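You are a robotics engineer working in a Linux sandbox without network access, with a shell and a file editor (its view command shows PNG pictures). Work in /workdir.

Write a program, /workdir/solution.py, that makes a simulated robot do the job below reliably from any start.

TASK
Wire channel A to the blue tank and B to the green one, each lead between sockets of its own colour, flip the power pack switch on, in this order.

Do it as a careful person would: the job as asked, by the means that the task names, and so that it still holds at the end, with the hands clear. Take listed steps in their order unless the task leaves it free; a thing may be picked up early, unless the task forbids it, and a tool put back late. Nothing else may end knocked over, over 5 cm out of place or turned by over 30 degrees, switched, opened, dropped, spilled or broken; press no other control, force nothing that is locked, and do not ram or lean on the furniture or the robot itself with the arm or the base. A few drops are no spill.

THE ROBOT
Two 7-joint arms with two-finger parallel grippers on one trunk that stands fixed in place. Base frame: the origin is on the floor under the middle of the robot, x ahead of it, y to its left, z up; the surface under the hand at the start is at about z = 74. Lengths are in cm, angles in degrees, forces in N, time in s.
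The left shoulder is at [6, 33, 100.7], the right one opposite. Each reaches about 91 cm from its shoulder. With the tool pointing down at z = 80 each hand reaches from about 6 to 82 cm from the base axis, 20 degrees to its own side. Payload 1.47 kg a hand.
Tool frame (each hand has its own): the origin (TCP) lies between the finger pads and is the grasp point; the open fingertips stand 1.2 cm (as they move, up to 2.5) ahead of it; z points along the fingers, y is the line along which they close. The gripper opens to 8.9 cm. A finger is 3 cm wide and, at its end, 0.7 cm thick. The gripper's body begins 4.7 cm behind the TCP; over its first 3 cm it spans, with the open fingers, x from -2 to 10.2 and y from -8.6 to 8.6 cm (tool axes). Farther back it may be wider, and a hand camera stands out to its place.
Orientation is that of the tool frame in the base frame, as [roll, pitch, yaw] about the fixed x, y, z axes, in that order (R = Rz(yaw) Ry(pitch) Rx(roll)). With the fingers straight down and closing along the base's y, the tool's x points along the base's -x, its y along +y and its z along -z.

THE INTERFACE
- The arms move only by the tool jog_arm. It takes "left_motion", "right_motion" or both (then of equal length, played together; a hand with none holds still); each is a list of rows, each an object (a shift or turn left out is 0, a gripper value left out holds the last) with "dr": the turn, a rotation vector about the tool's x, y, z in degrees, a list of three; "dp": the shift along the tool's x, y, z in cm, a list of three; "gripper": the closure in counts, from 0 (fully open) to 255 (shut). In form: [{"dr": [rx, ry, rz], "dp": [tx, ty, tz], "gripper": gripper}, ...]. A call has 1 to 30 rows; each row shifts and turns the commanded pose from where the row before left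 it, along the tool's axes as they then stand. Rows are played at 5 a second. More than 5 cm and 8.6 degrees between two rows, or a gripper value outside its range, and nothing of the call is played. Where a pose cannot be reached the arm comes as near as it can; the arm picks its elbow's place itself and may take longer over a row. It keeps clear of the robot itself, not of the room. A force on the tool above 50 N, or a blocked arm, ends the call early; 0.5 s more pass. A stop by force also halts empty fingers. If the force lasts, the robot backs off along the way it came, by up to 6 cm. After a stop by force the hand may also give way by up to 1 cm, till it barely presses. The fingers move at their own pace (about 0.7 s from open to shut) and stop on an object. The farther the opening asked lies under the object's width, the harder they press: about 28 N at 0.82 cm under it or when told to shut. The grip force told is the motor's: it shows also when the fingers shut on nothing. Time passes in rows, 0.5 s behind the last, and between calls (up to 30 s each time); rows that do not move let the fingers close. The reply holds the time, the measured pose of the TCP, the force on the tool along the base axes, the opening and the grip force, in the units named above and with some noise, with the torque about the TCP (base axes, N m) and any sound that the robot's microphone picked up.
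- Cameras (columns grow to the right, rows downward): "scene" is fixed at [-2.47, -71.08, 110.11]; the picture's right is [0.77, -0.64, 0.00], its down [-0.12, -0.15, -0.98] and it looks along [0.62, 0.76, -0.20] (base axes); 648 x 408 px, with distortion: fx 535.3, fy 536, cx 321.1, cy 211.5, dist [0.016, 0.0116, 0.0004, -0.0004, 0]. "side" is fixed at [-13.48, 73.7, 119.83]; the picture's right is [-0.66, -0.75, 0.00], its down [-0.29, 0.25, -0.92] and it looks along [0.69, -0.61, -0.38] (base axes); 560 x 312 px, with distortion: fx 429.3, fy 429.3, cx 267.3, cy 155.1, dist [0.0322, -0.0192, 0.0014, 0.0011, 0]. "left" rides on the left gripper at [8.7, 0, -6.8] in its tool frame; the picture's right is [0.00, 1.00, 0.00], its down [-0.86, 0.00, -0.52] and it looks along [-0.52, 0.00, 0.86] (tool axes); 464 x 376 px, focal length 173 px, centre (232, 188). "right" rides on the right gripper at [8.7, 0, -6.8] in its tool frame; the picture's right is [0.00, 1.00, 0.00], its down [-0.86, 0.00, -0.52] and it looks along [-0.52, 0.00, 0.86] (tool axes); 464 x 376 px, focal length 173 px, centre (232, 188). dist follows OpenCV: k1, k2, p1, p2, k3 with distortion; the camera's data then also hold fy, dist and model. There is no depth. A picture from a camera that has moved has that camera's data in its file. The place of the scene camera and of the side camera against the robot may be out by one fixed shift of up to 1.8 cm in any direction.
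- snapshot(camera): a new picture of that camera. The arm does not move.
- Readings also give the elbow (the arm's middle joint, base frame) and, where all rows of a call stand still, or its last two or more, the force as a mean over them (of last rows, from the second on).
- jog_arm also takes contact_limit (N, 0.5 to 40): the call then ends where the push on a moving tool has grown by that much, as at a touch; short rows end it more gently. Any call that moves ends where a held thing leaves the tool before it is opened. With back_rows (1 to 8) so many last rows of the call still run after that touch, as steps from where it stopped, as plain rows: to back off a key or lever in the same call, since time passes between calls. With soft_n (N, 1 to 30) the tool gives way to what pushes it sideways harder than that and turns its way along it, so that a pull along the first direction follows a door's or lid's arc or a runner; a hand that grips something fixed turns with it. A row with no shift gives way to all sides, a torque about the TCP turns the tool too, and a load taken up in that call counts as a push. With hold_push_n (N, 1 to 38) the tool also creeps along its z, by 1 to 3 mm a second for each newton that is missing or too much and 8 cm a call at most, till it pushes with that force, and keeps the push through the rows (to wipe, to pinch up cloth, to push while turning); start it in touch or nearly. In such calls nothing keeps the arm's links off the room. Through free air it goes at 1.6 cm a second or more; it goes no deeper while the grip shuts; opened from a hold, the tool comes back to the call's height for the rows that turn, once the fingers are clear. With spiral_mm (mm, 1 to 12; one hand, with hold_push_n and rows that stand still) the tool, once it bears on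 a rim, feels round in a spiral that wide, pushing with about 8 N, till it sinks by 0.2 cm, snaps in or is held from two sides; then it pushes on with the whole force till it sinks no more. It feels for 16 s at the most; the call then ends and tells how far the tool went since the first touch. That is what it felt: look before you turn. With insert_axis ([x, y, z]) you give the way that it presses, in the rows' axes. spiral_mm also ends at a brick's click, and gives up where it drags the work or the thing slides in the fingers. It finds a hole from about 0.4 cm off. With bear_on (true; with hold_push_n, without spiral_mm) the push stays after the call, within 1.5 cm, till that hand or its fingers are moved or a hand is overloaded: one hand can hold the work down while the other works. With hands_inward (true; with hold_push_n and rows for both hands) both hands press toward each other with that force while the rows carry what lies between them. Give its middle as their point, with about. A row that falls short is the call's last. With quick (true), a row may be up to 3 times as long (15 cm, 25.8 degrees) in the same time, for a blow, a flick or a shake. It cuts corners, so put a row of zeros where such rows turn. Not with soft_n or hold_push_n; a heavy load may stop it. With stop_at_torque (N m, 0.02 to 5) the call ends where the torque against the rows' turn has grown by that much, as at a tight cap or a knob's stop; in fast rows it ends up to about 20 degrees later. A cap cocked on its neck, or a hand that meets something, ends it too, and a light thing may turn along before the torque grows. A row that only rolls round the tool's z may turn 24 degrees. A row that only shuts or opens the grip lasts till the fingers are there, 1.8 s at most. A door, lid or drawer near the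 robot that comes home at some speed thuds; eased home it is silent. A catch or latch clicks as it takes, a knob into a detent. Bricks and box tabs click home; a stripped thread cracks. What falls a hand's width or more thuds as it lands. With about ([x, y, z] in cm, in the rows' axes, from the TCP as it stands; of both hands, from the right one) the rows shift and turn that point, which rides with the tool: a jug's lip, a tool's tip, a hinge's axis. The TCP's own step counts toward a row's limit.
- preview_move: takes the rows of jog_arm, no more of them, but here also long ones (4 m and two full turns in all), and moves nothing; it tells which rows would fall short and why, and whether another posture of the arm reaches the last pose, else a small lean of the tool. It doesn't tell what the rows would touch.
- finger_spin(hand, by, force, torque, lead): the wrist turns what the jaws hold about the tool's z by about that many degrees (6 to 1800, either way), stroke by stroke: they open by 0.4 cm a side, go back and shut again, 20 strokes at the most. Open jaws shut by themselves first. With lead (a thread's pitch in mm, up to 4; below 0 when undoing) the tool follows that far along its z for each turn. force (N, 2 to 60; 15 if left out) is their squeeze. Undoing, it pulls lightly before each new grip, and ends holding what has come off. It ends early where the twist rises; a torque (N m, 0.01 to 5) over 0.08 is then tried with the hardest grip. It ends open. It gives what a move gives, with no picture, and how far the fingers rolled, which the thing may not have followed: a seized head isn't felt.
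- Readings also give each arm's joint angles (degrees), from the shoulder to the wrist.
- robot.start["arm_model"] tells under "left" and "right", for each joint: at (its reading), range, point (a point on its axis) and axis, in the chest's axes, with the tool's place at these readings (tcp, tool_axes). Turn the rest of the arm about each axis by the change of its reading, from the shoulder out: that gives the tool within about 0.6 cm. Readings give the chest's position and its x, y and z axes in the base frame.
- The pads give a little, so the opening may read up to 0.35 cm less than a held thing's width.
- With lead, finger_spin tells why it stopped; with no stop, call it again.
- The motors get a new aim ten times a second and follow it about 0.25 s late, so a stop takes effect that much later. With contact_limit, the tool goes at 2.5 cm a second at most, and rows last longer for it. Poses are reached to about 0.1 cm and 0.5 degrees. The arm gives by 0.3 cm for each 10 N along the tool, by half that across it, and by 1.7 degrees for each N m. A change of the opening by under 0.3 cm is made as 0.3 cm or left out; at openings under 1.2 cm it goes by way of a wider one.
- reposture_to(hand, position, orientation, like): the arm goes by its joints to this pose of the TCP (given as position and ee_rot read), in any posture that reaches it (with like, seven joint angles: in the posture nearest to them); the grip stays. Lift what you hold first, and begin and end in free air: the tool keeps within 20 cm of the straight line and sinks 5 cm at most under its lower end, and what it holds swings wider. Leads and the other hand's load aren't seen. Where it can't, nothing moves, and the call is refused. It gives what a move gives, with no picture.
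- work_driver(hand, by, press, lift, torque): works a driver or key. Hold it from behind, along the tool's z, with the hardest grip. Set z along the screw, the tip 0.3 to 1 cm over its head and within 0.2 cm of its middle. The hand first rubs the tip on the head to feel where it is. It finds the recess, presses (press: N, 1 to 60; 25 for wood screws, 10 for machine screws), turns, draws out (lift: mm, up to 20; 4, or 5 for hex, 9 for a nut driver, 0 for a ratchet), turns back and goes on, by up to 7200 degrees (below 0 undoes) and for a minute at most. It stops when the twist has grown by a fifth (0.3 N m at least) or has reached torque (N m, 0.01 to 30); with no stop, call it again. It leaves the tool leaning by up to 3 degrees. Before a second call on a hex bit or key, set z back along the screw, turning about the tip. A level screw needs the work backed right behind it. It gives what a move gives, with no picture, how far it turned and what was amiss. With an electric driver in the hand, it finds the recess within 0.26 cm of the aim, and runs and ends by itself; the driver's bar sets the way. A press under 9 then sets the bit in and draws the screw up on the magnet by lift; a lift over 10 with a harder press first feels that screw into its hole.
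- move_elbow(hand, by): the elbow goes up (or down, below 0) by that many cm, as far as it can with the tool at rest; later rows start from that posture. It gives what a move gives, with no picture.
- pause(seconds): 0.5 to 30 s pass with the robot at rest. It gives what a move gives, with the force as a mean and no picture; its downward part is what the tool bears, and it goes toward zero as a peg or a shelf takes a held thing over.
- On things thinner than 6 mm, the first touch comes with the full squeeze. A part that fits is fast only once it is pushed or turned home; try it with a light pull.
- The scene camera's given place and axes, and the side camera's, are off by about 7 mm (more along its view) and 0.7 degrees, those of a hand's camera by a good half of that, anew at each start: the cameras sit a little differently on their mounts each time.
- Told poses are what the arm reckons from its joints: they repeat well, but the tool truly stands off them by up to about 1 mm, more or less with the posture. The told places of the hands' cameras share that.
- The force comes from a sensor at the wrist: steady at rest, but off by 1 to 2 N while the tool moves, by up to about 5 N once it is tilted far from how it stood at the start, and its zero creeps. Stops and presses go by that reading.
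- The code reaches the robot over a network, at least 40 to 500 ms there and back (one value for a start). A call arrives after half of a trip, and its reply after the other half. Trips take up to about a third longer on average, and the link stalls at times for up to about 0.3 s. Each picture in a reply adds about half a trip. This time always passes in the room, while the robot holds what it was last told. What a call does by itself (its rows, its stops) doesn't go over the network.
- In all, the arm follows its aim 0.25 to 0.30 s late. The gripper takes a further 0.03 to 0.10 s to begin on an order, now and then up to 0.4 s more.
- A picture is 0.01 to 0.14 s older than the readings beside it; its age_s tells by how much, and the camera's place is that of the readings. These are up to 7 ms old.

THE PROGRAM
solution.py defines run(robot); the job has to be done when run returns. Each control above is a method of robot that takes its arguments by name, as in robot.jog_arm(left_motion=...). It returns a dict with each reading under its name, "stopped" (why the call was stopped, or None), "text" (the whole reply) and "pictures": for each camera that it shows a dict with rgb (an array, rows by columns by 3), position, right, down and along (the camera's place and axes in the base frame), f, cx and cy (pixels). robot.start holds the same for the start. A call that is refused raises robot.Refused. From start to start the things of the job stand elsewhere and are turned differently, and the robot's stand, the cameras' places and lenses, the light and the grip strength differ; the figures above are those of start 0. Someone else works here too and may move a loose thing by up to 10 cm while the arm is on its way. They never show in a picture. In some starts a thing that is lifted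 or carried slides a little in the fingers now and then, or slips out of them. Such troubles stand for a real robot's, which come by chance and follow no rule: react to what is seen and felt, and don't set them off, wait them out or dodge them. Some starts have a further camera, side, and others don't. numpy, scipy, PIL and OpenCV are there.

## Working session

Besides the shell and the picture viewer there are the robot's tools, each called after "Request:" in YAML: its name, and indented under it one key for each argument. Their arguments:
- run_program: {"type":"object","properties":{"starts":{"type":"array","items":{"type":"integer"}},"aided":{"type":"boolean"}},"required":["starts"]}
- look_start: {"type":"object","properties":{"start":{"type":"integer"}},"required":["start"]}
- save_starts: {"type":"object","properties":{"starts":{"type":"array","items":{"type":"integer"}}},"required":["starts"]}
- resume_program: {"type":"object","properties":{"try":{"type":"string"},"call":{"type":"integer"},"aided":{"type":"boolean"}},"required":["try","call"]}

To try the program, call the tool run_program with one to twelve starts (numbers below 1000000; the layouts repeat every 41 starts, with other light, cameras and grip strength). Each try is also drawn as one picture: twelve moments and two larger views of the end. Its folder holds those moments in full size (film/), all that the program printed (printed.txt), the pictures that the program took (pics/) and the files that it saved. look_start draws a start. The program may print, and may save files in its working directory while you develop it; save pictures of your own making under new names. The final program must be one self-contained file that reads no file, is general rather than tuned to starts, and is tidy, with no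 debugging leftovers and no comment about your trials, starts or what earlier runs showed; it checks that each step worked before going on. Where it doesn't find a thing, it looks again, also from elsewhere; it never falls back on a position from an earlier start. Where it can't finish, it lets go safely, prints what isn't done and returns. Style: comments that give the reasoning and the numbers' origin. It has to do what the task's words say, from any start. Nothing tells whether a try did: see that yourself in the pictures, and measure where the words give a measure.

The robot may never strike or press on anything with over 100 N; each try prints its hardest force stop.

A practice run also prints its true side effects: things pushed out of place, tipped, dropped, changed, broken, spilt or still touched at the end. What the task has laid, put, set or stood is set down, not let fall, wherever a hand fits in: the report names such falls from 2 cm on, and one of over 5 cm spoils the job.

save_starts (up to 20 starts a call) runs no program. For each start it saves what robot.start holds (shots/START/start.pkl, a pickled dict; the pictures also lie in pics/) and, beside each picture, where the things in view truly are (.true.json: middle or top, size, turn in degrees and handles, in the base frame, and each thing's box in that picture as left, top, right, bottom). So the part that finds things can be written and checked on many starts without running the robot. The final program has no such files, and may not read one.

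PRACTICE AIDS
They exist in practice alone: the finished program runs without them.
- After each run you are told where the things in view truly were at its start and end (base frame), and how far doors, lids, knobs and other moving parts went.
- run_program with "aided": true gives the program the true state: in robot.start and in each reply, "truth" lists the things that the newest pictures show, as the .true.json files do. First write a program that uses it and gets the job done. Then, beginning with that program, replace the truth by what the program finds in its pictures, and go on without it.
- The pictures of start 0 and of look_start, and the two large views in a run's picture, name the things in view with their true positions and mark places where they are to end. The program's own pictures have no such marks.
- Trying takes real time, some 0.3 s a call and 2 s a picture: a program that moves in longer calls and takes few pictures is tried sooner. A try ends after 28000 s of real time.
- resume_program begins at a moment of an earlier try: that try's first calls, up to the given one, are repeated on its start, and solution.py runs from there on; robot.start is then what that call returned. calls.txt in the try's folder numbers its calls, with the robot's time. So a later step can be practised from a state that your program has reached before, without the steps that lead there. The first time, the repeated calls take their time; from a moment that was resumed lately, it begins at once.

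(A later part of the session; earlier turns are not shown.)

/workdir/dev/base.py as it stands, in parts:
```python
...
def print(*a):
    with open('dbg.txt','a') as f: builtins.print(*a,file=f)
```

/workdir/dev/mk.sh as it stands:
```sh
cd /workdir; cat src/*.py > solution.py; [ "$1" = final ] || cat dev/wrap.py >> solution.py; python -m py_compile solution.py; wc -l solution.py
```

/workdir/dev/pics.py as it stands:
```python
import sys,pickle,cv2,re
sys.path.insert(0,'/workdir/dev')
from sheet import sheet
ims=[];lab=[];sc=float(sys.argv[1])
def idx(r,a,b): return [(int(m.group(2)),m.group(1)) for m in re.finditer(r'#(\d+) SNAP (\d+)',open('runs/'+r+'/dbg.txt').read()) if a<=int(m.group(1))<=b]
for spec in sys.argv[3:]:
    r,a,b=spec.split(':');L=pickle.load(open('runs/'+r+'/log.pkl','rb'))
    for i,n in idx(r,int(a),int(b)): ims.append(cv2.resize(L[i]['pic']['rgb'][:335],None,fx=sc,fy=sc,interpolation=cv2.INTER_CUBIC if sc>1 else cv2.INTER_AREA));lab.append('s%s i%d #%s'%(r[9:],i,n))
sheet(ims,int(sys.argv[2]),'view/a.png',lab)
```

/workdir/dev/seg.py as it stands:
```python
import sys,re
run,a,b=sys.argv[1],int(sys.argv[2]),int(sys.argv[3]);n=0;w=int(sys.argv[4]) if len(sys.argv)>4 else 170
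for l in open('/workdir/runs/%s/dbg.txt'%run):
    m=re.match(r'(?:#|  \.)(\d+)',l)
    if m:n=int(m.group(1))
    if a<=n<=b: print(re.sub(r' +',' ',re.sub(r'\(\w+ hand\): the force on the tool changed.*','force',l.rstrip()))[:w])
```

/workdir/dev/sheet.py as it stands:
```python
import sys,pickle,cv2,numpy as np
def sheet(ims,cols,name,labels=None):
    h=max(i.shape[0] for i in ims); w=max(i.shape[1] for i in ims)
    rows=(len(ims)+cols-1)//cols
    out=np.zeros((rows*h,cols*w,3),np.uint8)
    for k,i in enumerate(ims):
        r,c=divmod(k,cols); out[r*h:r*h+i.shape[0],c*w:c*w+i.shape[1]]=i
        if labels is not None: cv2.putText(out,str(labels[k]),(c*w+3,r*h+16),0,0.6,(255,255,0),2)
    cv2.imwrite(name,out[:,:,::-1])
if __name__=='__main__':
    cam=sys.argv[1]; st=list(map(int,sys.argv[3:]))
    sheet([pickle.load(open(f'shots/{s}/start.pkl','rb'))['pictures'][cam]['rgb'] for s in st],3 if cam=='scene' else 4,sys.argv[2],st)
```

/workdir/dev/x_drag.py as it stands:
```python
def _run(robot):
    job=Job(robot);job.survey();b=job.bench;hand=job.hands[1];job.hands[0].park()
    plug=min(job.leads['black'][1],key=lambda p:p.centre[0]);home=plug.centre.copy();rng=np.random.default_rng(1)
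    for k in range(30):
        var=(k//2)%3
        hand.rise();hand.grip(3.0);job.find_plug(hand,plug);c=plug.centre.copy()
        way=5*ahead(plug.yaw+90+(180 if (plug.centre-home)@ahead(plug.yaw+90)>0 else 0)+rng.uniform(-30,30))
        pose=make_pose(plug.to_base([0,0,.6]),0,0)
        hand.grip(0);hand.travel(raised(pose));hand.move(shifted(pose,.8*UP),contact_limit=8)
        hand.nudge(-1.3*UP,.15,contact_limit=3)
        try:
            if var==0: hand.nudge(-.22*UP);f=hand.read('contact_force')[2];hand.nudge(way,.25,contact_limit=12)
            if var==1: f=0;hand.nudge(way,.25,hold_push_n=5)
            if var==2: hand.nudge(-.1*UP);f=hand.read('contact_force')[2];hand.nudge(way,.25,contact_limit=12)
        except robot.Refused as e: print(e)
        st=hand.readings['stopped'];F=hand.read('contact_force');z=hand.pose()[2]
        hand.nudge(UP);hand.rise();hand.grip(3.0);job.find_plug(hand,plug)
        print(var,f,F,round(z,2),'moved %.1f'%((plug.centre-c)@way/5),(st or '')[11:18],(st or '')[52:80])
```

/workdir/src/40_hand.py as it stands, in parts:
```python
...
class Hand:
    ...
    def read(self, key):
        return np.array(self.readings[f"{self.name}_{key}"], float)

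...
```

View /workdir/view/a.png

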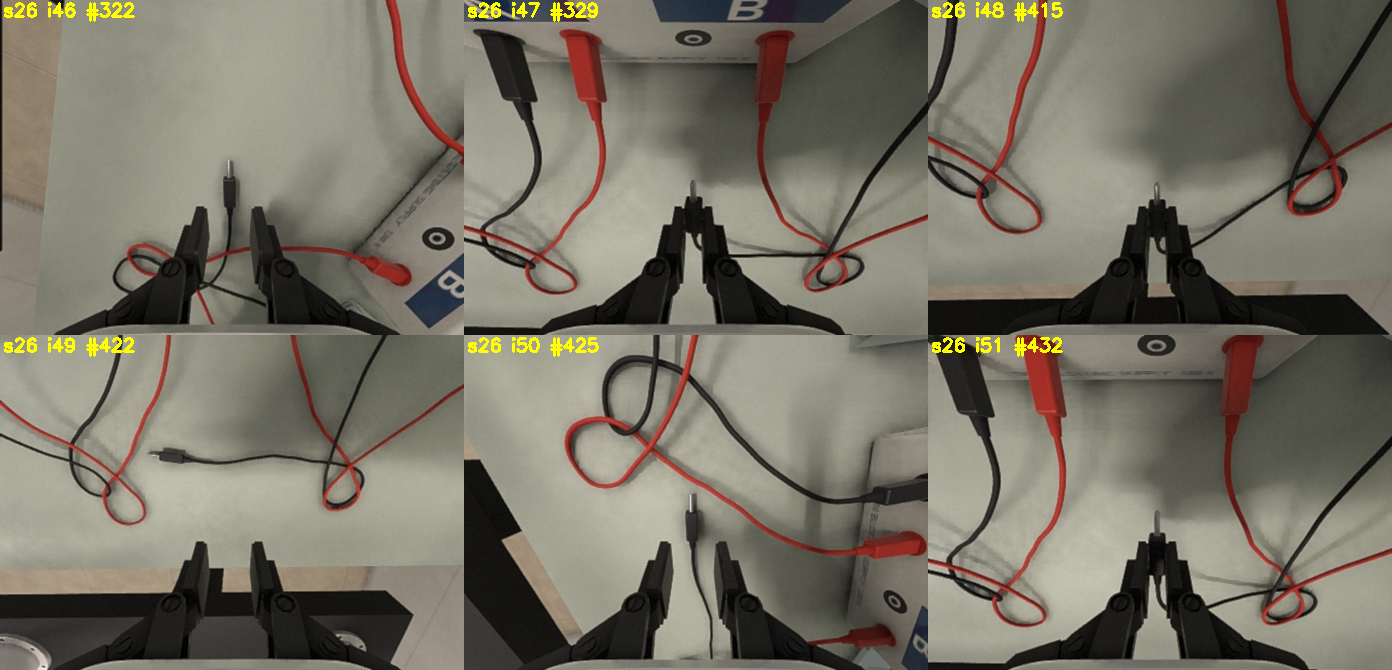

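Request:
run_program:
  starts: [21]
  aided: true

```text
start 21: the program crashed; ended at 206 s after 89 calls; force stops 0; side effects: bl black lead1 a on the floor; bl black lead1 b on the floor; picture: runs/032_start21/film.png
truly, at the start (base frame, cm): red lead middle [36.5, 28.6, 74.2]; red plug middle [34.9, 12.7, 74.6], turned 95.0 degrees; red plug middle [39.9, 13.0, 74.6], turned 97.0 degrees; black lead middle [59.1, 22.9, 74.2]; black plug middle [52.8, 8.3, 74.6], turned 79.0 degrees; black plug middle [57.6, 7.1, 74.6], turned 73.0 degrees; black lead middle [39.9, -35.9, 74.2]; black plug middle [37.4, -20.2, 74.6], turned 97.0 degrees; black plug middle [42.4, -20.2, 74.6], turned 84.0 degrees; red lead middle [49.8, -30.6, 74.2]; red plug middle [46.9, -15.0, 74.6], turned 96.0 degrees; red plug middle [51.9, -14.9, 74.6], turned 91.0 degrees; power pack switch middle [67.1, -0.3, 83.4], turned to -12.0 degrees (shut -12.0, open 12.0)
truly, at the end (base frame, cm): red lead middle [36.5, 28.6, 74.2]; red plug middle [34.9, 12.7, 74.6], turned 95.0 degrees; red plug middle [39.9, 13.0, 74.6], turned 97.0 degrees; black lead middle [59.1, 22.9, 74.2]; black plug middle [52.8, 8.3, 74.6], turned 79.0 degrees; black plug middle [57.6, 7.1, 74.6], turned 73.0 degrees; black lead middle [29.6, -25.3, 0.4]; black plug middle [19.4, -35.1, 0.8], turned 51.0 degrees; black plug middle [15.2, -33.6, 0.6], turned 29.0 degrees; red lead middle [49.8, -30.6, 74.2]; red plug middle [46.9, -15.0, 74.6], turned 96.0 degrees; red plug middle [51.9, -14.9, 74.6], turned 91.0 degrees; power pack switch middle [67.1, -0.3, 83.4], turned to -12.0 degrees (shut -12.0, open 12.0); green blotting tank middle [66.9, -27.3, 79.3], turned -94.0 degrees
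truly, parts that move: power pack switch turns from -12 (shut) to 12 (open) degrees: -12 at the start, -12 to -12 on the way, -12 at the end
0 5.5 [ 1.7 -0.7  3.7] 75.08 moved -4.8  
0 5.4 [0.7 1.5 3.5] 75.1 moved 4.6  
1 0 [ 0.8 -1.7  7.2] 75.19 moved 3.6  
Traceback (most recent call last):
  File "solution.py", line 1520, in run
    try: _run(SPY)
         ~~~~^^^^^
  File "solution.py", line 1576, in _run
    hand.nudge(UP);hand.rise();hand.grip(3.0);job.find_plug(hand,plug)
                                              ~~~~~~~~~~~~~^^^^^^^^^^^
  File "solution.py", line 1264, in find_plug
    raise Trouble(f"a {plug.colour} plug was not found again")
<run_path>.Trouble: a black plug was not found again
```

```bash
cd /workdir && python dev/pics.py 0.62 5 032_start21:10:75; python dev/seg.py 032_start21 10 72 170 | grep -E "^ \.|observe \[" | cut -c1-170
```

```text
== observe [] -> [<red [ 52.1 -15.48] 91> <red [ 47.12 -15.57] 91> <black [ 42.57 -20.73] 89> <black [ 37.63 -20.69] 89>]
 .18 [ 37.63 -20.67 75.09 0.2 -0.2 0. ] F [-0.2 -0.1 0.5]
 .19 [ 37.64 -20.66 75.09 0.2 -0.1 -0. ] F [-1.8 -0.9 5.5]
 .20 [ 32.83 -20.59 75.08 0.1 0.4 0.2 ] F [ 1.7 -0.7 3.7]
 .21 [ 32.55 -20.64 75.88 0.1 0.3 -0.1 ] F [ 0.3 -0.1 -0.2]
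== observe [] -> [<red [ 52.04 -15.47] 91> <red [ 47.06 -15.61] 91> <black [ 42.54 -20.74] 89>]
== observe [] -> [<red [ 52. -15.5] 91> <red [ 47.02 -15.54] 91> <black [ 42.46 -20.72] 90>]
== observe [] -> [<red [ 52.06 -15.46] 91> <red [ 47.1 -15.63] 91> <black [ 42.59 -20.7 ] 90>]
== observe [] -> [<red [ 52.08 -15.44] 91> <red [ 47.08 -15.57] 91> <black [ 42.56 -20.8 ] 89>]
 .36 [ 42.52 -20.78 75.08 0.2 0.3 -0. ] F [-0.5 -0.2 0.2]
 .37 [ 42.53 -20.77 75.07 0.1 0.3 -0. ] F [-2.2 -0.8 5.4]
 .38 [ 38.35 -22.79 75.1 0.3 0.3 0.3 ] F [0.7 1.5 3.5]
 .39 [ 38.09 -22.95 75.84 0.1 0.3 0.1 ] F [-0.4 0. 0. ]
== observe [] -> [<red [ 52.01 -15.48] 91> <red [ 47.06 -15.61] 91> <black [ 38.31 -22.55] 99>]
== observe [] -> [<red [ 52.09 -15.52] 91> <red [ 47.12 -15.64] 91> <black [ 38.31 -22.6 ] 100>]
== observe [] -> [<red [ 52.05 -15.48] 91> <red [ 47.07 -15.62] 91> <black [ 38.27 -22.51] 99>]
== observe [] -> [<red [ 52.09 -15.41] 91> <red [ 47.08 -15.52] 91> <black [ 38.27 -22.54] 99>]
 .54 [ 38.29 -22.5 75.08 0.1 0.1 -0.3 ] F [-0.5 0. 0.1]
 .55 [ 33.67 -21.41 75.19 -0.1 0.1 0.1 ] F [ 0.8 -1.7 7.2]
 .56 [ 33.49 -21.49 75.82 -0.1 0.1 -0.1 ] F [-0.5 0.2 0. ]
== observe [] -> [<red [ 52.03 -15.37] 91> <red [ 47.04 -15.54] 91> <black [ 34.83 -21.54] 104>]
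== observe [] -> [<red [ 52.06 -15.42] 91> <red [ 47.06 -15.54] 91> <black [ 34.77 -21.54] 104>]
== observe [] -> [<red [ 52.1 -15.47] 92> <red [ 47.1 -15.56] 92> <black [ 34.83 -21.53] 104>]
== observe [] -> [<red [ 52.09 -15.44] 90> <red [ 47.06 -15.55] 91> <black [ 34.66 -21.46] 105>]
 .71 [ 34.61 -21.44 75.11 -0.3 0. 0.1 ] F [-0.3 -0.2 0.1]
 .72 [ 38.33 -18.03 75.08 -0.1 -0.2 -0.2 ] F [-1.1 -1.4 4.2]
```

View /workdir/view/a.png

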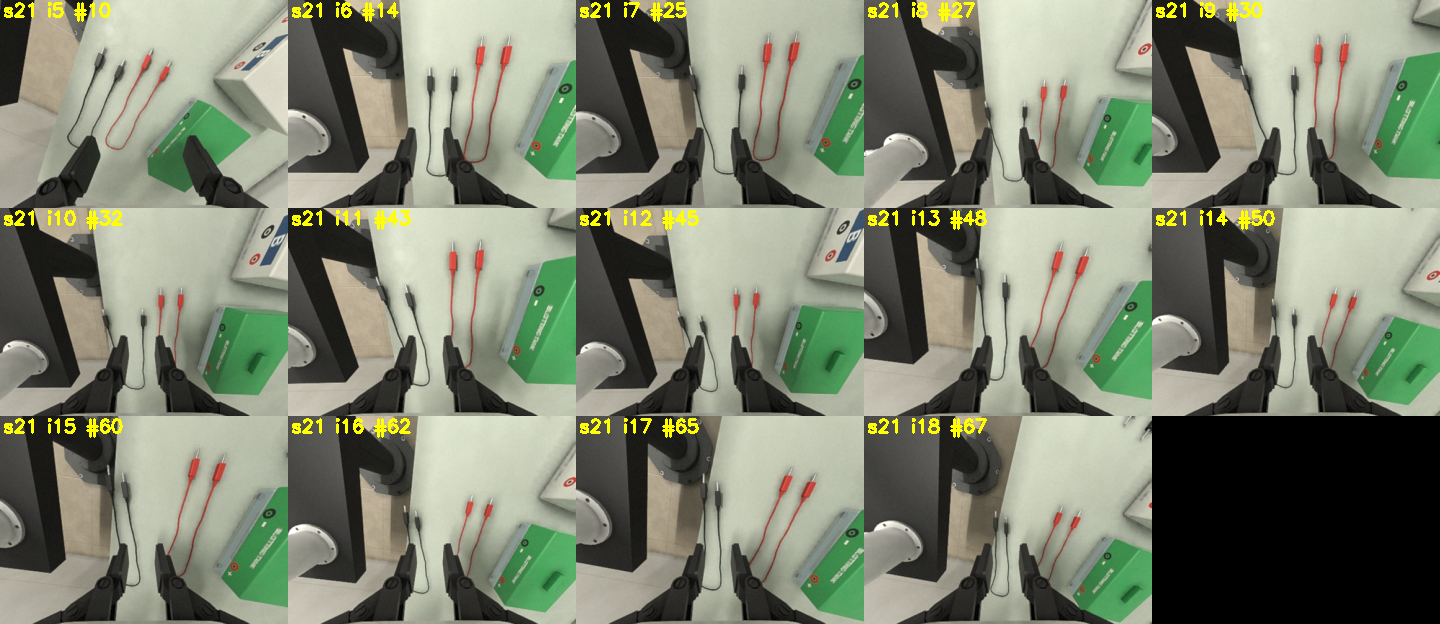

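```bash
cd /workdir && sed -i "s/plug=min(job.leads\['black'\]/plug=max(job.leads['red']/; s/home=plug.centre.copy()/home=plug.centre+[1,0,0]/" dev/x_drag.py; sh dev/mk.sh; cat dev/x_drag.py >> solution.py
```

```text
1558 solution.py
```

Request:
run_program:
  starts: [21,23]
  aided: true

```text
start 21: the program ran to its end; ended at 1050 s after 421 calls; force stops 0; side effects: none; picture: runs/033_start21/film.png
truly, at the start (base frame, cm): red lead middle [36.5, 28.6, 74.2]; red plug middle [34.9, 12.7, 74.6], turned 95.0 degrees; red plug middle [39.9, 13.0, 74.6], turned 97.0 degrees; black lead middle [59.1, 22.9, 74.2]; black plug middle [52.8, 8.3, 74.6], turned 79.0 degrees; black plug middle [57.6, 7.1, 74.6], turned 73.0 degrees; black lead middle [39.9, -35.9, 74.2]; black plug middle [37.4, -20.2, 74.6], turned 97.0 degrees; black plug middle [42.4, -20.2, 74.6], turned 84.0 degrees; red lead middle [49.8, -30.6, 74.2]; red plug middle [46.9, -15.0, 74.6], turned 96.0 degrees; red plug middle [51.9, -14.9, 74.6], turned 91.0 degrees; power pack switch middle [67.1, -0.3, 83.4], turned to -12.0 degrees (shut -12.0, open 12.0)
truly, at the end (base frame, cm): red lead middle [36.5, 28.6, 74.2]; red plug middle [34.9, 12.7, 74.6], turned 95.0 degrees; red plug middle [39.9, 13.0, 74.6], turned 97.0 degrees; black lead middle [59.1, 22.9, 74.2]; black plug middle [52.8, 8.3, 74.6], turned 79.0 degrees; black plug middle [57.6, 7.1, 74.6], turned 73.0 degrees; black lead middle [39.9, -35.9, 74.2]; black plug middle [37.4, -20.2, 74.6], turned 97.0 degrees; black plug middle [42.4, -20.2, 74.6], turned 84.0 degrees; red lead middle [52.9, -28.6, 74.2]; red plug middle [46.4, -14.2, 74.6], turned 93.0 degrees; red plug middle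 [52.4, -12.7, 74.6], turned 95.0 degrees; power pack switch middle [67.1, -0.3, 83.4], turned to -12.0 degrees (shut -12.0, open 12.0); green blotting tank middle [66.9, -27.3, 79.3], turned -94.0 degrees; power pack middle [73.7, -1.5, 78.6], turned -100.0 degrees
truly, parts that move: power pack switch turns from -12 (shut) to 12 (open) degrees: -12 at the start, -12 to -12 on the way, -12 at the end
0 4.7 [-2.5  0.2  5. ] 75.04 moved 4.6  
0 4.1 [-1.1  1.6  4.6] 75.08 moved 4.5  
1 0 [-3.5  1.2  6.7] 75.04 moved 4.7  
1 0 [2.  1.1 4.7] 75.07 moved 4.2  
2 2.4 [-2.  -0.1  3.5] 75.05 moved 4.6  
2 2.6 [ 1.  -0.2  2.4] 75.05 moved 4.8  
0 4.5 [0.8 0.7 2.7] 75.09 moved 4.8  
0 4.7 [-2.8 -1.5  5.4] 75.05 moved 4.7  
1 0 [-3.1  0.2  4.8] 75.06 moved 4.6  
1 0 [ 1.4 -1.7  4.6] 75.04 moved 4.4  
2 2.6 [ 0.8 -0.1  3. ] 75.08 moved 5.1  
2 2.4 [-2.5  0.2  3.2] 75.05 moved 4.5  
0 4.7 [0.6 0.  3.4] 75.07 moved 4.8  
0 4.4 [-2.7 -0.6  3.9] 75.04 moved 4.7  
1 0 [ 1.6 -0.4  5.3] 75.06 moved 4.7  
1 0 [-3.4  1.   5.2] 75.04 moved 4.3  
2 2.2 [-2.5  1.2  3.3] 75.03 moved 4.7  
2 2.2 [0.2 0.  3.1] 75.06 moved 4.6  
0 4.2 [-2.7  1.   4. ] 75.02 moved 4.3  
0 3.8 [0.7 0.3 2.9] 75.04 moved 4.7  
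1 0 [-4.1 -0.5  6.3] 75.03 moved 4.4  
1 0 [ 2.  -0.2  4.8] 75.04 moved 4.7  
2 2.3 [-2.2  0.8  3. ] 75.04 moved 4.7  
2 2.2 [0.4 1.2 3.1] 75.04 moved 4.8  
0 4.0 [-2.2 -0.6  4.4] 75.04 moved 4.4  
0 3.7 [1.  0.7 2.8] 75.02 moved 4.8  
1 0 [-2.7  0.6  4.6] 75.03 moved 4.5  
1 0 [2.  0.  4.5] 75.06 moved 4.8  
2 2.1 [-2.1  1.4  3. ] 75.02 moved 4.6  
2 1.8 [0.7 1.5 2.7] 75.03 moved 4.7

start 23: the program ran to its end; ended at 992 s after 421 calls; force stops 0; side effects: none; picture: runs/033_start23/film.png
truly, at the start (base frame, cm): red lead middle [33.9, 15.0, 74.2]; red plug middle [32.2, -0.8, 74.6], turned 90.0 degrees; red plug middle [37.2, -0.6, 74.6], turned 106.0 degrees; black lead middle [42.9, 10.4, 74.2]; black plug middle [46.4, -5.1, 74.6], turned 116.0 degrees; black plug middle [51.0, -3.2, 74.6], turned 116.0 degrees; black lead middle [40.3, -24.5, 74.3]; black plug middle [32.8, -10.7, 74.6], turned -86.0 degrees; black plug middle [37.7, -8.8, 74.6], turned 93.0 degrees; red lead middle [36.3, -27.5, 74.4]; red plug middle [43.4, -14.0, 74.6], turned -133.0 degrees; red plug middle [48.3, -16.4, 74.6], turned -126.0 degrees; power pack switch middle [60.0, -4.2, 83.4], turned to -12.0 degrees (shut -12.0, open 12.0); blue blotting tank middle [61.6, 23.6, 79.3], turned -71.0 degrees
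truly, at the end (base frame, cm): red lead middle [33.9, 15.0, 74.2]; red plug middle [32.2, -0.8, 74.6], turned 90.0 degrees; red plug middle [37.2, -0.6, 74.6], turned 106.0 degrees; black lead middle [42.9, 10.4, 74.2]; black plug middle [46.4, -5.1, 74.6], turned 116.0 degrees; black plug middle [51.0, -3.2, 74.6], turned 116.0 degrees; black lead middle [40.3, -24.6, 74.3]; black plug middle [32.8, -10.8, 74.6], turned -77.0 degrees; black plug middle [37.7, -8.8, 74.6], turned 101.0 degrees; red lead middle [38.6, -27.9, 74.4]; red plug middle [43.4, -13.9, 74.6], turned -134.0 degrees; red plug middle [49.8, -15.6, 74.6], turned -121.0 degrees; power pack switch middle [60.0, -4.2, 83.4], turned to -12.0 degrees (shut -12.0, open 12.0); green blotting tank middle [63.4, -29.0, 79.3], turned -113.0 degrees; power pack middle [66.6, -3.4, 78.6], turned -82.0 degrees; blue blotting tank middle [61.6, 23.6, 79.3], turned -71.0 degrees
truly, parts that move: power pack switch turns from -12 (shut) to 12 (open) degrees: -12 at the start, -12 to -12 on the way, -12 at the end
0 4.3 [-2.   1.3  4.3] 75.12 moved 4.7  
0 4.4 [ 1.1 -1.1  3.3] 75.14 moved 4.8  
1 0 [-1.8  2.   4.8] 75.13 moved 4.5  
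1 0 [ 2.2 -1.1  4.9] 75.13 moved 4.1  
2 2.7 [-1.1  1.   3. ] 75.12 moved 4.5  
2 2.5 [ 1.1 -1.2  2.7] 75.14 moved 4.4  
0 4.6 [-2.7  0.1  5.6] 75.12 moved 4.2  
0 4.4 [ 1.2 -1.6  3.2] 75.14 moved 4.9  
1 0 [-2.9  1.1  6.4] 75.11 moved 4.7  
1 0 [ 0.3 -3.3  6. ] 75.14 moved 4.7  
2 2.4 [-1.5  0.   3. ] 75.13 moved 4.6  
2 2.2 [ 1.1 -1.8  2.8] 75.12 moved 5.0  
0 4.3 [-0.9  1.   4.1] 75.12 moved 4.8  
0 4.2 [ 2.1 -1.9  4.7] 75.13 moved 4.8  
1 0 [-1.3  1.7  5.2] 75.13 moved 4.6  
1 0 [ 1.9 -2.5  4.7] 75.13 moved 4.4  
2 2.5 [-0.7  1.1  2.7] 75.13 moved 4.8  
2 2.4 [ 1.2 -1.1  2.4] 75.14 moved 4.8  
0 4.0 [-1.2  1.8  4.4] 75.12 moved 4.6  
0 4.1 [ 1.1 -1.7  3.1] 75.11 moved 4.9  
1 0 [-2.2  0.9  4.4] 75.13 moved 4.5  
1 0 [ 1.6 -2.4  5.1] 75.13 moved 4.4  
2 1.7 [-0.9  1.1  2.5] 75.14 moved 4.8  
2 1.9 [ 1.5 -0.1  2. ] 75.14 moved 5.1  
0 3.9 [-2.2  1.2  3.7] 75.12 moved 4.5  
0 3.7 [ 1.4 -0.8  2.2] 75.11 moved 4.9  
1 0 [-1.8  1.5  3.6] 75.15 moved 4.7  
1 0 [ 0.7 -2.4  4.6] 75.14 moved 4.5  
2 2.0 [0.1 1.2 1.9] 75.15 moved 4.8  
2 2.4 [ 1.  -0.7  2.3] 75.12 moved 4.8
```

```bash
cd /workdir && cat > solution.py <<'EOF'
import numpy as np
from scipy.spatial.transform import Rotation
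def run(robot):
    L=robot.start;h='left' if L['left_position'][2]<80 else 'right'
    def nudge(shift,step=1.,**k):
        nonlocal L
        R=Rotation.from_euler('xyz',L[h+'_ee_rot'],degrees=True).as_matrix();shift=np.array(shift,float);n=int(np.linalg.norm(shift)/step)+1
        L=robot.jog_arm(**{h+'_motion':[{'dp':(shift@R/n).tolist()}]*n},**k);print(L[h+'_position'],L[h+'_contact_force'],(L['stopped'] or '')[:90])
    nudge([0,0,-.1])
    for s in(1,-1,1,-1,1):
        nudge(s*np.array([-.87,4.92,0]),.25,contact_limit=8)
    nudge([0,0,3])
EOF
```

```text
(no output)
```

Request:
resume_program:
  try: "030_start23"
  call: 40

```text
start 23: the program ran to its end; ended at 132 s after 7 calls; force stops 1, the hardest at 50 N; side effects: none; picture: runs/034_start23/film.png
truly, at the start (base frame, cm): red lead middle [33.9, 15.0, 74.2]; red plug middle [32.2, -0.8, 74.6], turned 90.0 degrees; red plug middle [37.2, -0.6, 74.6], turned 106.0 degrees; black lead middle [42.9, 10.4, 74.2]; black plug middle [46.4, -5.1, 74.6], turned 116.0 degrees; black plug middle [51.0, -3.2, 74.6], turned 116.0 degrees; black lead middle [40.3, -24.5, 74.3]; black plug middle [32.8, -10.7, 74.6], turned -86.0 degrees; black plug middle [37.7, -8.8, 74.6], turned 93.0 degrees; red lead middle [36.3, -27.5, 74.4]; red plug middle [43.4, -14.0, 74.6], turned -133.0 degrees; red plug middle [48.3, -16.4, 74.6], turned -126.0 degrees; power pack switch middle [60.0, -4.2, 83.4], turned to -12.0 degrees (shut -12.0, open 12.0); blue blotting tank middle [61.6, 23.6, 79.3], turned -71.0 degrees
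truly, at the end (base frame, cm): red lead middle [33.9, 15.0, 74.2]; red plug middle [32.2, -0.8, 74.6], turned 90.0 degrees; red plug middle [37.2, -0.6, 74.6], turned 110.0 degrees; black lead middle [37.6, 30.3, 74.3]; black plug middle [42.4, 37.4, 74.6], turned 51.0 degrees; black plug middle [44.1, 11.8, 74.6], turned 114.0 degrees; black lead middle [40.3, -24.5, 74.3]; black plug middle [32.8, -10.7, 74.6], turned -86.0 degrees; black plug middle [37.7, -8.8, 74.6], turned 93.0 degrees; red lead middle [36.3, -27.5, 74.4]; red plug middle [43.4, -14.0, 74.6], turned -133.0 degrees; red plug middle [48.3, -16.4, 74.6], turned -126.0 degrees; power pack switch middle [60.0, -4.2, 83.4], turned to -12.0 degrees (shut -12.0, open 12.0); blue blotting tank middle [61.6, 23.6, 79.3], turned -71.0 degrees; green blotting tank middle [63.4, -29.0, 79.3], turned -113.0 degrees
truly, parts that move: power pack switch turns from -12 (shut) to 12 (open) degrees: -12 at the start, -12 to -12 on the way, -12 at the end
[41.93, 35.41, 77.6] [-0.7, 0.4, 3.5] 
[41.87, 36.24, 77.62] [-0.2, -0.1, 1.1] stopped in row 5 (left hand): the force on the tool passed its limit at 50 N (the readings
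[42.67, 31.23, 77.62] [0.3, 0.2, -0.1] 
[41.89, 36.28, 77.62] [0.2, 0.0, 0.0] 
[42.69, 31.28, 77.6] [0.1, 0.3, -0.2] 
[41.91, 36.25, 77.66] [0.1, -0.1, 0.0] 
[41.86, 36.25, 80.6] [0.2, 0.0, -0.2]
```

Request:
resume_program:
  try: "030_start23"
  call: 243

```text
start 23: the program ran to its end; ended at 468 s after 7 calls; force stops 2, the hardest at 50 N; side effects: none; picture: runs/035_start23/film.png
truly, at the start (base frame, cm): red lead middle [33.9, 15.0, 74.2]; red plug middle [32.2, -0.8, 74.6], turned 90.0 degrees; red plug middle [37.2, -0.6, 74.6], turned 106.0 degrees; black lead middle [42.9, 10.4, 74.2]; black plug middle [46.4, -5.1, 74.6], turned 116.0 degrees; black plug middle [51.0, -3.2, 74.6], turned 116.0 degrees; black lead middle [40.3, -24.5, 74.3]; black plug middle [32.8, -10.7, 74.6], turned -86.0 degrees; black plug middle [37.7, -8.8, 74.6], turned 93.0 degrees; red lead middle [36.3, -27.5, 74.4]; red plug middle [43.4, -14.0, 74.6], turned -133.0 degrees; red plug middle [48.3, -16.4, 74.6], turned -126.0 degrees; power pack switch middle [60.0, -4.2, 83.4], turned to -12.0 degrees (shut -12.0, open 12.0); blue blotting tank middle [61.6, 23.6, 79.3], turned -71.0 degrees
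truly, at the end (base frame, cm): red lead middle [40.1, 13.6, 75.1]; red plug middle [56.6, 15.5, 78.8], turned -140.0 degrees; red plug middle [37.5, -2.0, 74.6], turned 16.0 degrees; black lead middle [41.3, 16.9, 75.3]; black plug middle [52.6, 26.8, 78.8], turned -150.0 degrees; black plug middle [55.0, 7.3, 74.6], turned -101.0 degrees; black lead middle [40.1, -24.9, 74.3]; black plug middle [32.3, -12.0, 74.6], turned -69.0 degrees; black plug middle [37.5, -8.3, 74.6], turned 105.0 degrees; red lead middle [36.2, -28.3, 74.5]; red plug middle [47.3, -21.8, 74.7], turned -165.0 degrees; red plug middle [48.6, -16.4, 74.6], turned -123.0 degrees; green blotting tank middle [63.4, -29.0, 79.3], turned -113.0 degrees; power pack middle [68.1, -2.9, 78.6], turned -83.0 degrees; blue blotting tank middle [61.9, 23.6, 79.3], turned -72.0 degrees
truly, parts that move: power pack switch turns from -12 (shut) to 12 (open) degrees: -12 at the start, -12 to -12 on the way, -12 at the end
[47.85, -26.42, 77.62] [-0.2, -0.7, 2.2] 
[47.38, -24.09, 77.63] [-0.6, -0.3, 2.2] stopped in row 11 (right hand): the force on the tool passed its limit at 50 N (the readin
[48.38, -28.99, 77.62] [0.2, -0.5, 0.0] 
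[47.39, -24.02, 77.68] [0.4, -0.7, -0.2] 
[48.39, -29.06, 77.66] [0.3, -0.5, 0.1] 
[47.39, -24.07, 77.67] [0.1, -0.6, 0.0] 
[47.4, -24.09, 80.67] [0.6, -0.6, 0.2]
```

```bash
cd /workdir && python - <<'EOF'
s=open('solution.py').read()
i=s.index('    for s in')
s=s[:i]+'''    for k in range(16):
        nudge(np.array([-.87,4.92,0])/50,.25,contact_limit=8)
        if k%2: print('   ',[(t['centre'],t['yaw'],t['tilt']) for t in robot.snapshot(camera=h)['truth'] if 'plug' in t['name'] and t['centre'][1]>30],L[h+'_moment'],L[h+'_opening'])
    nudge([0,0,3])
'''
open('solution.py','w').write(s)
EOF
```

```text
(no output)
```

Request:
resume_program:
  try: "030_start23"
  call: 40
  aided: true

```text
start 23: the program ran to its end; ended at 126 s after 26 calls; force stops 0; side effects: none; picture: runs/036_start23/film.png
truly, at the start (base frame, cm): red lead middle [33.9, 15.0, 74.2]; red plug middle [32.2, -0.8, 74.6], turned 90.0 degrees; red plug middle [37.2, -0.6, 74.6], turned 106.0 degrees; black lead middle [42.9, 10.4, 74.2]; black plug middle [46.4, -5.1, 74.6], turned 116.0 degrees; black plug middle [51.0, -3.2, 74.6], turned 116.0 degrees; black lead middle [40.3, -24.5, 74.3]; black plug middle [32.8, -10.7, 74.6], turned -86.0 degrees; black plug middle [37.7, -8.8, 74.6], turned 93.0 degrees; red lead middle [36.3, -27.5, 74.4]; red plug middle [43.4, -14.0, 74.6], turned -133.0 degrees; red plug middle [48.3, -16.4, 74.6], turned -126.0 degrees; power pack switch middle [60.0, -4.2, 83.4], turned to -12.0 degrees (shut -12.0, open 12.0); blue blotting tank middle [61.6, 23.6, 79.3], turned -71.0 degrees
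truly, at the end (base frame, cm): red lead middle [33.9, 15.0, 74.2]; red plug middle [32.2, -0.8, 74.6], turned 90.0 degrees; red plug middle [37.2, -0.6, 74.6], turned 110.0 degrees; black lead middle [37.7, 29.7, 74.3]; black plug middle [42.2, 37.3, 74.6], turned 54.0 degrees; black plug middle [44.4, 10.9, 74.6], turned 116.0 degrees; black lead middle [40.3, -24.5, 74.3]; black plug middle [32.8, -10.7, 74.6], turned -86.0 degrees; black plug middle [37.7, -8.8, 74.6], turned 93.0 degrees; red lead middle [36.3, -27.5, 74.4]; red plug middle [43.4, -14.0, 74.6], turned -133.0 degrees; red plug middle [48.3, -16.4, 74.6], turned -126.0 degrees; power pack switch middle [60.0, -4.2, 83.4], turned to -12.0 degrees (shut -12.0, open 12.0); blue blotting tank middle [61.6, 23.6, 79.3], turned -71.0 degrees; green blotting tank middle [63.4, -29.0, 79.3], turned -113.0 degrees
truly, parts that move: power pack switch turns from -12 (shut) to 12 (open) degrees: -12 at the start, -12 to -12 on the way, -12 at the end
[41.93, 35.41, 77.6] [-0.7, 0.4, 3.5] 
[41.96, 35.42, 77.6] [-1.6, -0.5, 4.3] 
[41.98, 35.53, 77.59] [-0.1, -1.2, 3.6] 
    [([42.5, 35.9, 74.6], 135.0, 90)] [-0.05, 0.03, 0.0] 0.0
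[41.94, 35.69, 77.61] [0.5, -0.8, 3.1] 
[41.95, 35.73, 77.61] [-0.1, -1.6, 3.5] 
    [([42.5, 36.1, 74.6], 134.0, 90)] [-0.06, 0.05, 0.0] 0.0
[41.92, 35.85, 77.61] [0.7, -1.1, 2.9] 
[41.89, 35.96, 77.6] [0.7, -0.7, 2.7] 
    [([42.4, 36.4, 74.6], 134.0, 90)] [-0.06, 0.02, 0.0] 0.0
[41.88, 36.1, 77.59] [0.9, -0.9, 2.7] 
[41.88, 36.1, 77.59] [0.9, -0.8, 2.5] 
    [([42.4, 36.5, 74.6], 135.0, 90)] [-0.04, 0.01, 0.0] 0.0
[41.85, 36.24, 77.6] [0.7, -1.1, 2.5] 
[41.82, 36.38, 77.59] [0.5, -0.9, 2.8] 
    [([42.3, 36.8, 74.6], 135.0, 90)] [-0.04, -0.01, 0.0] 0.0
[41.79, 36.56, 77.61] [0.7, 1.0, 2.5] 
[41.79, 36.58, 77.61] [0.6, -0.8, 3.0] 
    [([42.3, 37.0, 74.6], 135.0, 90)] [-0.02, 0.0, 0.0] 0.0
[41.78, 36.73, 77.59] [0.7, -1.0, 3.0] 
[41.78, 36.73, 77.59] [0.7, -0.9, 3.0] 
    [([42.3, 37.1, 74.6], 135.0, 90)] [-0.03, -0.02, 0.0] 0.0
[41.72, 36.87, 77.59] [0.8, -0.9, 2.9] 
[41.72, 37.02, 77.58] [0.8, -1.0, 3.0] 
    [([42.2, 37.4, 74.6], 135.0, 90)] [-0.03, 0.01, -0.01] 0.0
[41.58, 37.06, 80.46] [0.0, 0.0, -0.2]
```

```bash
cd /workdir && python dev/pics.py 0.62 5 030_start24:398:592; python dev/seg.py 030_start24 533 548 170 | cut -c1-170
```

```text
#533 t1100/1893 jog r fill/take/grip [44.64, -25.79, 76.82] [-179.9, -10.4, -60.1] F [0.4, -0.1, 0.8] op 1.25 [ -5 9 17 146 -30 25 99]
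 .534 [ 44.86 -26.2 74.69 -60.08 0.1 10.4 ] F [0.4 0.1 0.6]
== take -> <grip [ 44.87 -26.18 74.36 -60.08 0.1 10.4 ] 3.0 True [0.25 0. 2.3 ]>
== plan_approach [<grip [ 44.87 -26.18 74.36 -60.08 0.1 10.4 ] 3.0 True [0.25 0. 2.3 ]> <B red [53.8 -5.04 -1.12]>] -> [[-7.3 0. 0.5] 0]
== plan_route [<grip [ 44.87 -26.18 74.36 -60.08 0.1 10.4 ] 3.0 True [0.25 0. 2.3 ]> [ 44.86 -26.2 74.69 -60.08 0.1 10.4 ] [ 42.95 -11.93 79.08 -1.12 0. 10. ]] -> [[ 44.8
#535 t1112/1949 jog r plug_in/aim/carry/move [42.64, -11.91, 81.61] [180.0, -10.1, -1.2] F [4.0, -1.2, -1.3] op 1.2 [ 4 3 27 145 -16 24 46]
#536 SNAP 76 right fill/plug_in/aim
== align [<B red [53.79 -5.08 -1.12]>] -> True
== slide_in_hand [<grip [ 44.87 -26.18 74.36 -60.08 0.1 10.4 ] 3.0 True [0.25 0. 2.3 ]>] -> -0.04
#537 t1116/1971 jog r fill/plug_in/aim/move [48.93, -12.11, 81.49] [-179.9, -9.9, -1.2] F [-0.3, -0.3, 0.3] op 1.2 [ 3 12 24 134 -20 28 44]
>> run []
#538 t1117/1976 jog r find_hole/move [49.08, -12.03, 81.07] [-179.9, -9.9, -1.2] F [-0.1, -0.3, 0.4] op 1.2 [ 3 13 23 134 -21 27 45]
 .539 [ 49.85 -12.15 78.59 -1.2 0. 9.9 ] F [ 0. -0.1 0.3]
 .540 enter pin [-0.21 -0.08 0.02] F [0. 0. 0.] M [1. 0. 0.] [-1.2 0. 9.9] g 28.0 in 0.22 [0 0]
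 .541 enter pin [-0.18 -0.01 -0.09] F [-3.9 -0.3 1.2] M [1. 3. 0.] [-1.2 0. 9.6] g 28.1 in 0.22 [0 0]
 .542 enter pin [-0.18 -0. -0.12] F [-8.4 -1.2 2.5] M [ 1. 5. -1.] [-1.2 -0.1 9.3] g 28.1 in 0.22 [0 0]
 .543 draw_out pin [-0.69 -0.07 -0.1 ] F [ 0. -0.2 0.1] M [4. 0. 2.] [-1.2 0.1 9.9] g 28.3 in -0.95 [0 0]
== draw_out [] -> True
#544 t1122/2006 jog r find_hole/move [49.24, -12.04, 81.09] [-179.8, -5.6, -1.2] F [0.1, -0.2, 0.2] op 1.2 [ 2 15 25 130 -16 32 40]
 .545 [ 49.89 -12.22 78.58 -1.18 0.2 5.6 ] F [ 0. -0.2 0.4]
 .546 enter pin [-0.18 -0.05 -0.27] F [-0.3 -0.1 0.1] M [-1. 3. 0.] [-1.2 0.2 5.6] g 27.0 in 0.22 [0 0]
 .547 enter pin [-0.15 -0.05 -0.36] F [-4.5 -0.3 1.4] M [-0. 3. 0.] [-1.1 0.1 5.3] g 27.6 in 0.22 [0 0]
 .548 enter pin [-0.15 -0.05 -0.37] F [-8.7 -1.2 2.5] M [-0. 5. 0.] [-1.1 0. 5. ] g 28.7 in 0.22 [0 0]
```

View /workdir/view/a.png

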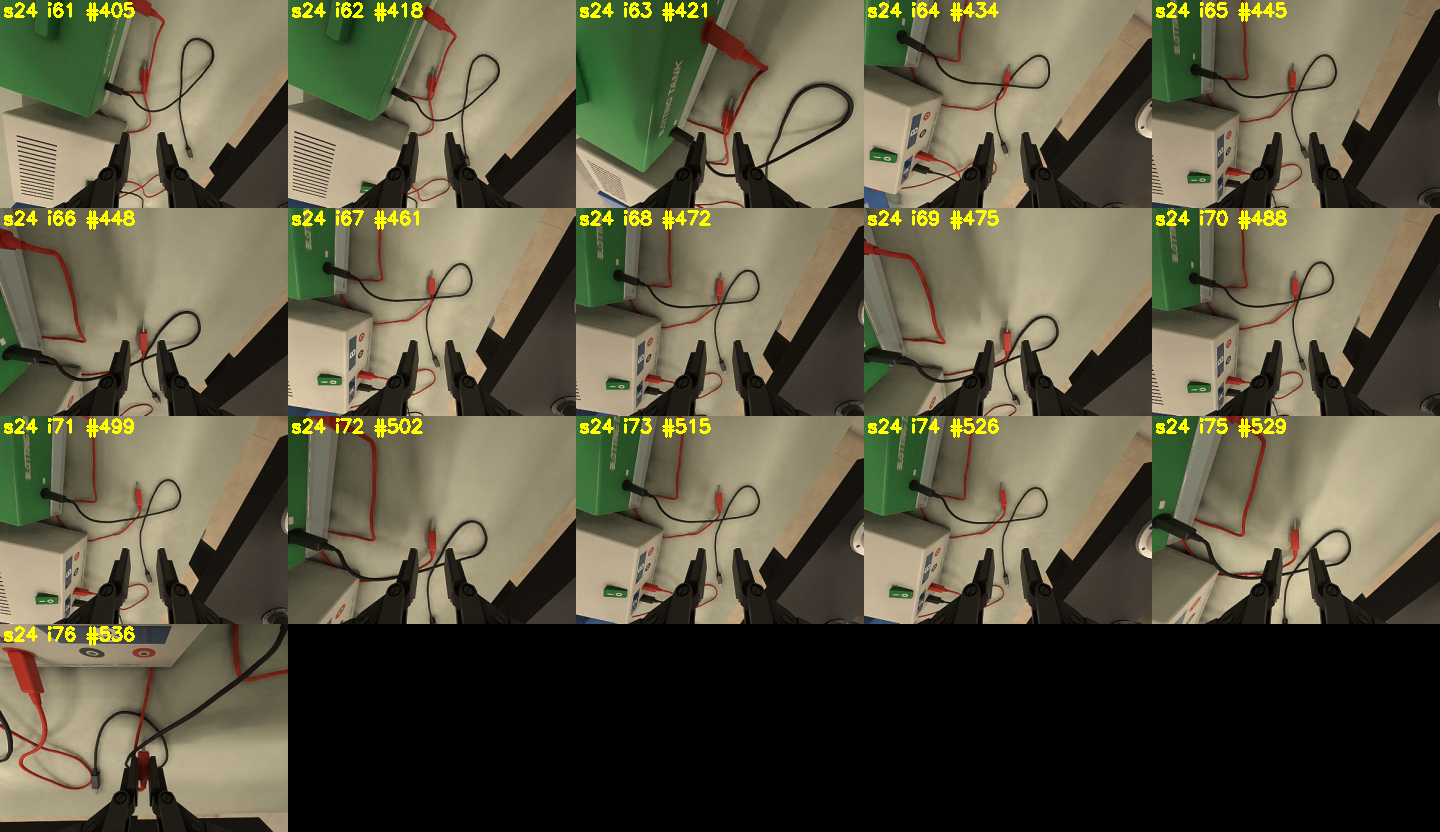

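```bash
cd /workdir && python dev/seg.py 030_start28 280 340 200 | grep -E "is_seated|fill|== run|snap|take \[" | cut -c1-200; python dev/sum.py 030_start28 | tail -5 | cut -c1-300; python dev/pics.py 0.62 5 030_start28:171:280
```

```text
#282 t512/841 jog r fill/take/grip [50.26, -8.32, 81.81] [179.8, -9.9, 115.2] F [-0.4, 0.1, -1.0] op 3.01 [ 76 31 -55 117 45 54 -121]
#283 t514/842 jog r fill/take/move [50.44, -8.44, 79.34] [179.9, -10.0, 113.6] F [-0.3, 0.1, -0.8] op 3.01 [ 74 34 -52 117 49 52 -122]
#285 t517/844 jog r fill/take/grip [50.43, -8.43, 76.85] [179.9, -10.0, 113.7] F [-0.1, 0.0, -0.9] op 1.2 [ 71 36 -49 117 52 49 -124]
#288 SNAP 44 right fill/plug_in/aim
#289 t534/884 jog r fill/plug_in/aim/move [63.42, -24.09, 81.53] [-179.9, -9.7, -13.5] F [-0.4, 0.1, -0.9] op 1.2 [ 67 56 -70 106 62 55 -13]
 .303 push pin [ 1.77 0.12 -0.1 ] F [-20. -0.6 7. ] M [ 1. 6. -13.] [-13.4 0.1 8.3] g 27.8 in 1.50 [0 0] snap
== run -> True
#305 t549/914 jog r fill/plug_in/release/grip [65.83, -24.63, 80.88] [-179.8, -9.2, -13.2] F [-0.1, 0.1, -1.2] op 2.21 [ 61 58 -67 100 61 57 -13]
#309 SNAP 45 right fill/plug_in/check
== is_seated [<green black [ 66.57 -30.94 -13.37]>] -> True
== fill -> None
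>> fill [<red [ 57.27 -13.62] 100> <B red [64.97 -5.03 0.03]>]
>> take [<red [ 57.27 -13.62] 100>]
#310 t557/919 jog r fill/take/grip [56.76, -22.39, 89.95] [-179.9, -9.8, -13.3] F [-0.3, 0.5, -1.0] op 3.01 [ 88 46 -87 118 52 59 -9]
#316 t567/928 jog r fill/take/grip [57.31, -14.77, 81.84] [-179.7, -10.1, 99.1] F [-0.1, 0.7, -0.9] op 3.01 [ 62 37 -53 108 48 58 -114]
#317 t569/930 jog r fill/take/move [57.39, -14.68, 79.37] [-179.7, -10.1, 100.2] F [-0.2, 0.5, -0.9] op 3.01 [ 60 40 -50 108 50 55 -117]
#319 t572/932 jog r fill/take/grip [57.42, -14.74, 76.85] [-179.8, -10.2, 100.2] F [0.2, 0.4, -0.7] op 1.2 [ 58 42 -47 108 53 53 -118]
#322 SNAP 48 right fill/plug_in/aim
#323 t586/977 jog r fill/plug_in/aim/move [60.17, -12.07, 81.64] [-180.0, -10.1, 0.5] F [-0.2, 0.1, -1.0] op 1.2 [ 78 52 -67 107 58 52 -14]
 .337 push pin [ 1.66 0.02 -0.16] F [-23.4 -0.8 9.1] M [2. 4. 5.] [ 0.1 -0.1 7.8] g 28.1 in 1.54 [0 0] snap
== run -> True
#339 t603/1016 jog r fill/plug_in/release/grip [62.64, -12.05, 81.02] [180.0, -8.6, -0.4] F [-0.1, 0.5, -1.1] op 2.21 [ 72 56 -65 100 59 56 -12]
 #171  GREEN RED: t(l0,t0,z74.1) set_down#181 <#183 set_down/carry stopped in row 1 (righ> t(l0,t0,z74.1) set_down#197 <#199 set_down/carry stopped in row 5 (righ> t(l-0,t0,z74.2) set_down#213 T s0.04 [p4 r5 t9.8 d1.66 F23,-1,10 M1,6 ok] 
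 #253  GREEN BLACK: take- drag_out#265 <#270 drag_out/nudge/nudge stopped in row 8 (righ> take- T s0.08 [p6 r5 t9.5 d1.77 F20,-1,7 M6,-13 ok] 
 #308  B RED: T s0.10 [p3 r5 t8.9 d1.66 F23,-1,9 M4,5 ok] 
 #342  B BLACK: T s0.08 [p4 r5 t9.1 d1.66 F24,-4,8 M-10,13 ok] 9.81 -4.92 84.26  0.17  0.36 25.3 ] F [-1.  -0.8  4.2] click
   Done: switching the power pack on
```

View /workdir/view/a.png

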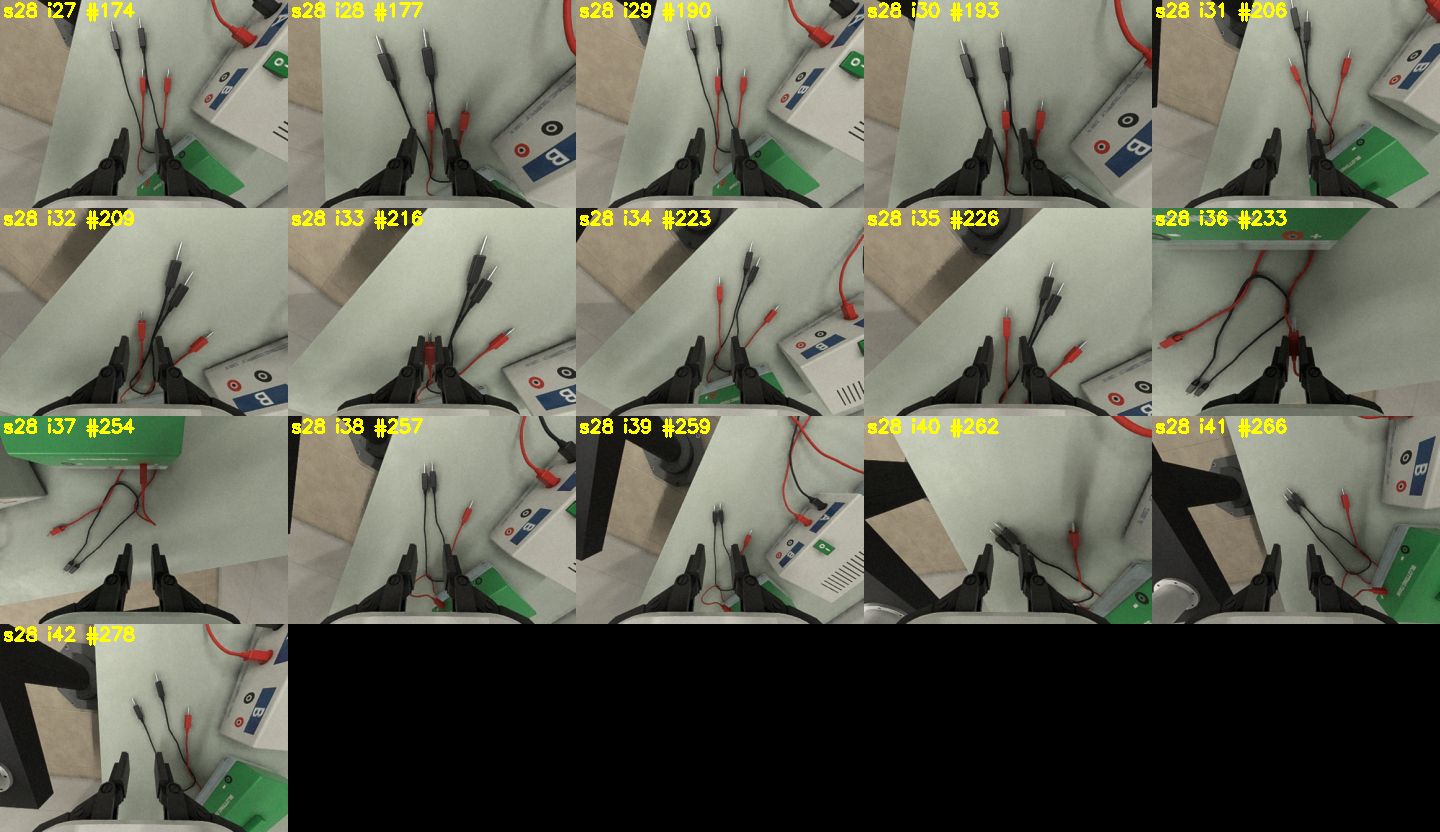

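```bash
cd /workdir && python - <<'EOF'
s=open('solution.py').read()
i=s.index('    nudge([0,0,-.1])')
s=s[:i]+'''    nudge([0,0,-.2])
    for k in (1,-1,1,-1):
        nudge(k*np.array([-.87,4.92,0])/2,.1,contact_limit=8)
        print('   ',[(t['centre'],t['yaw'],t['tilt']) for t in robot.snapshot(camera=h)['truth'] if 'plug' in t['name'] and t['centre'][1]>30],L[h+'_moment'],L[h+'_opening'])
    for k in (1,-1,1,-1):
        nudge(k*np.array([-.87,4.92,0])/2,.25,contact_limit=8)
        print('   ',[(t['centre'],t['yaw'],t['tilt']) for t in robot.snapshot(camera=h)['truth'] if 'plug' in t['name'] and t['centre'][1]>30],L[h+'_moment'],L[h+'_opening'])
    nudge([0,0,3])
'''
open('solution.py','w').write(s)
EOF
```

```text
(no output)
```

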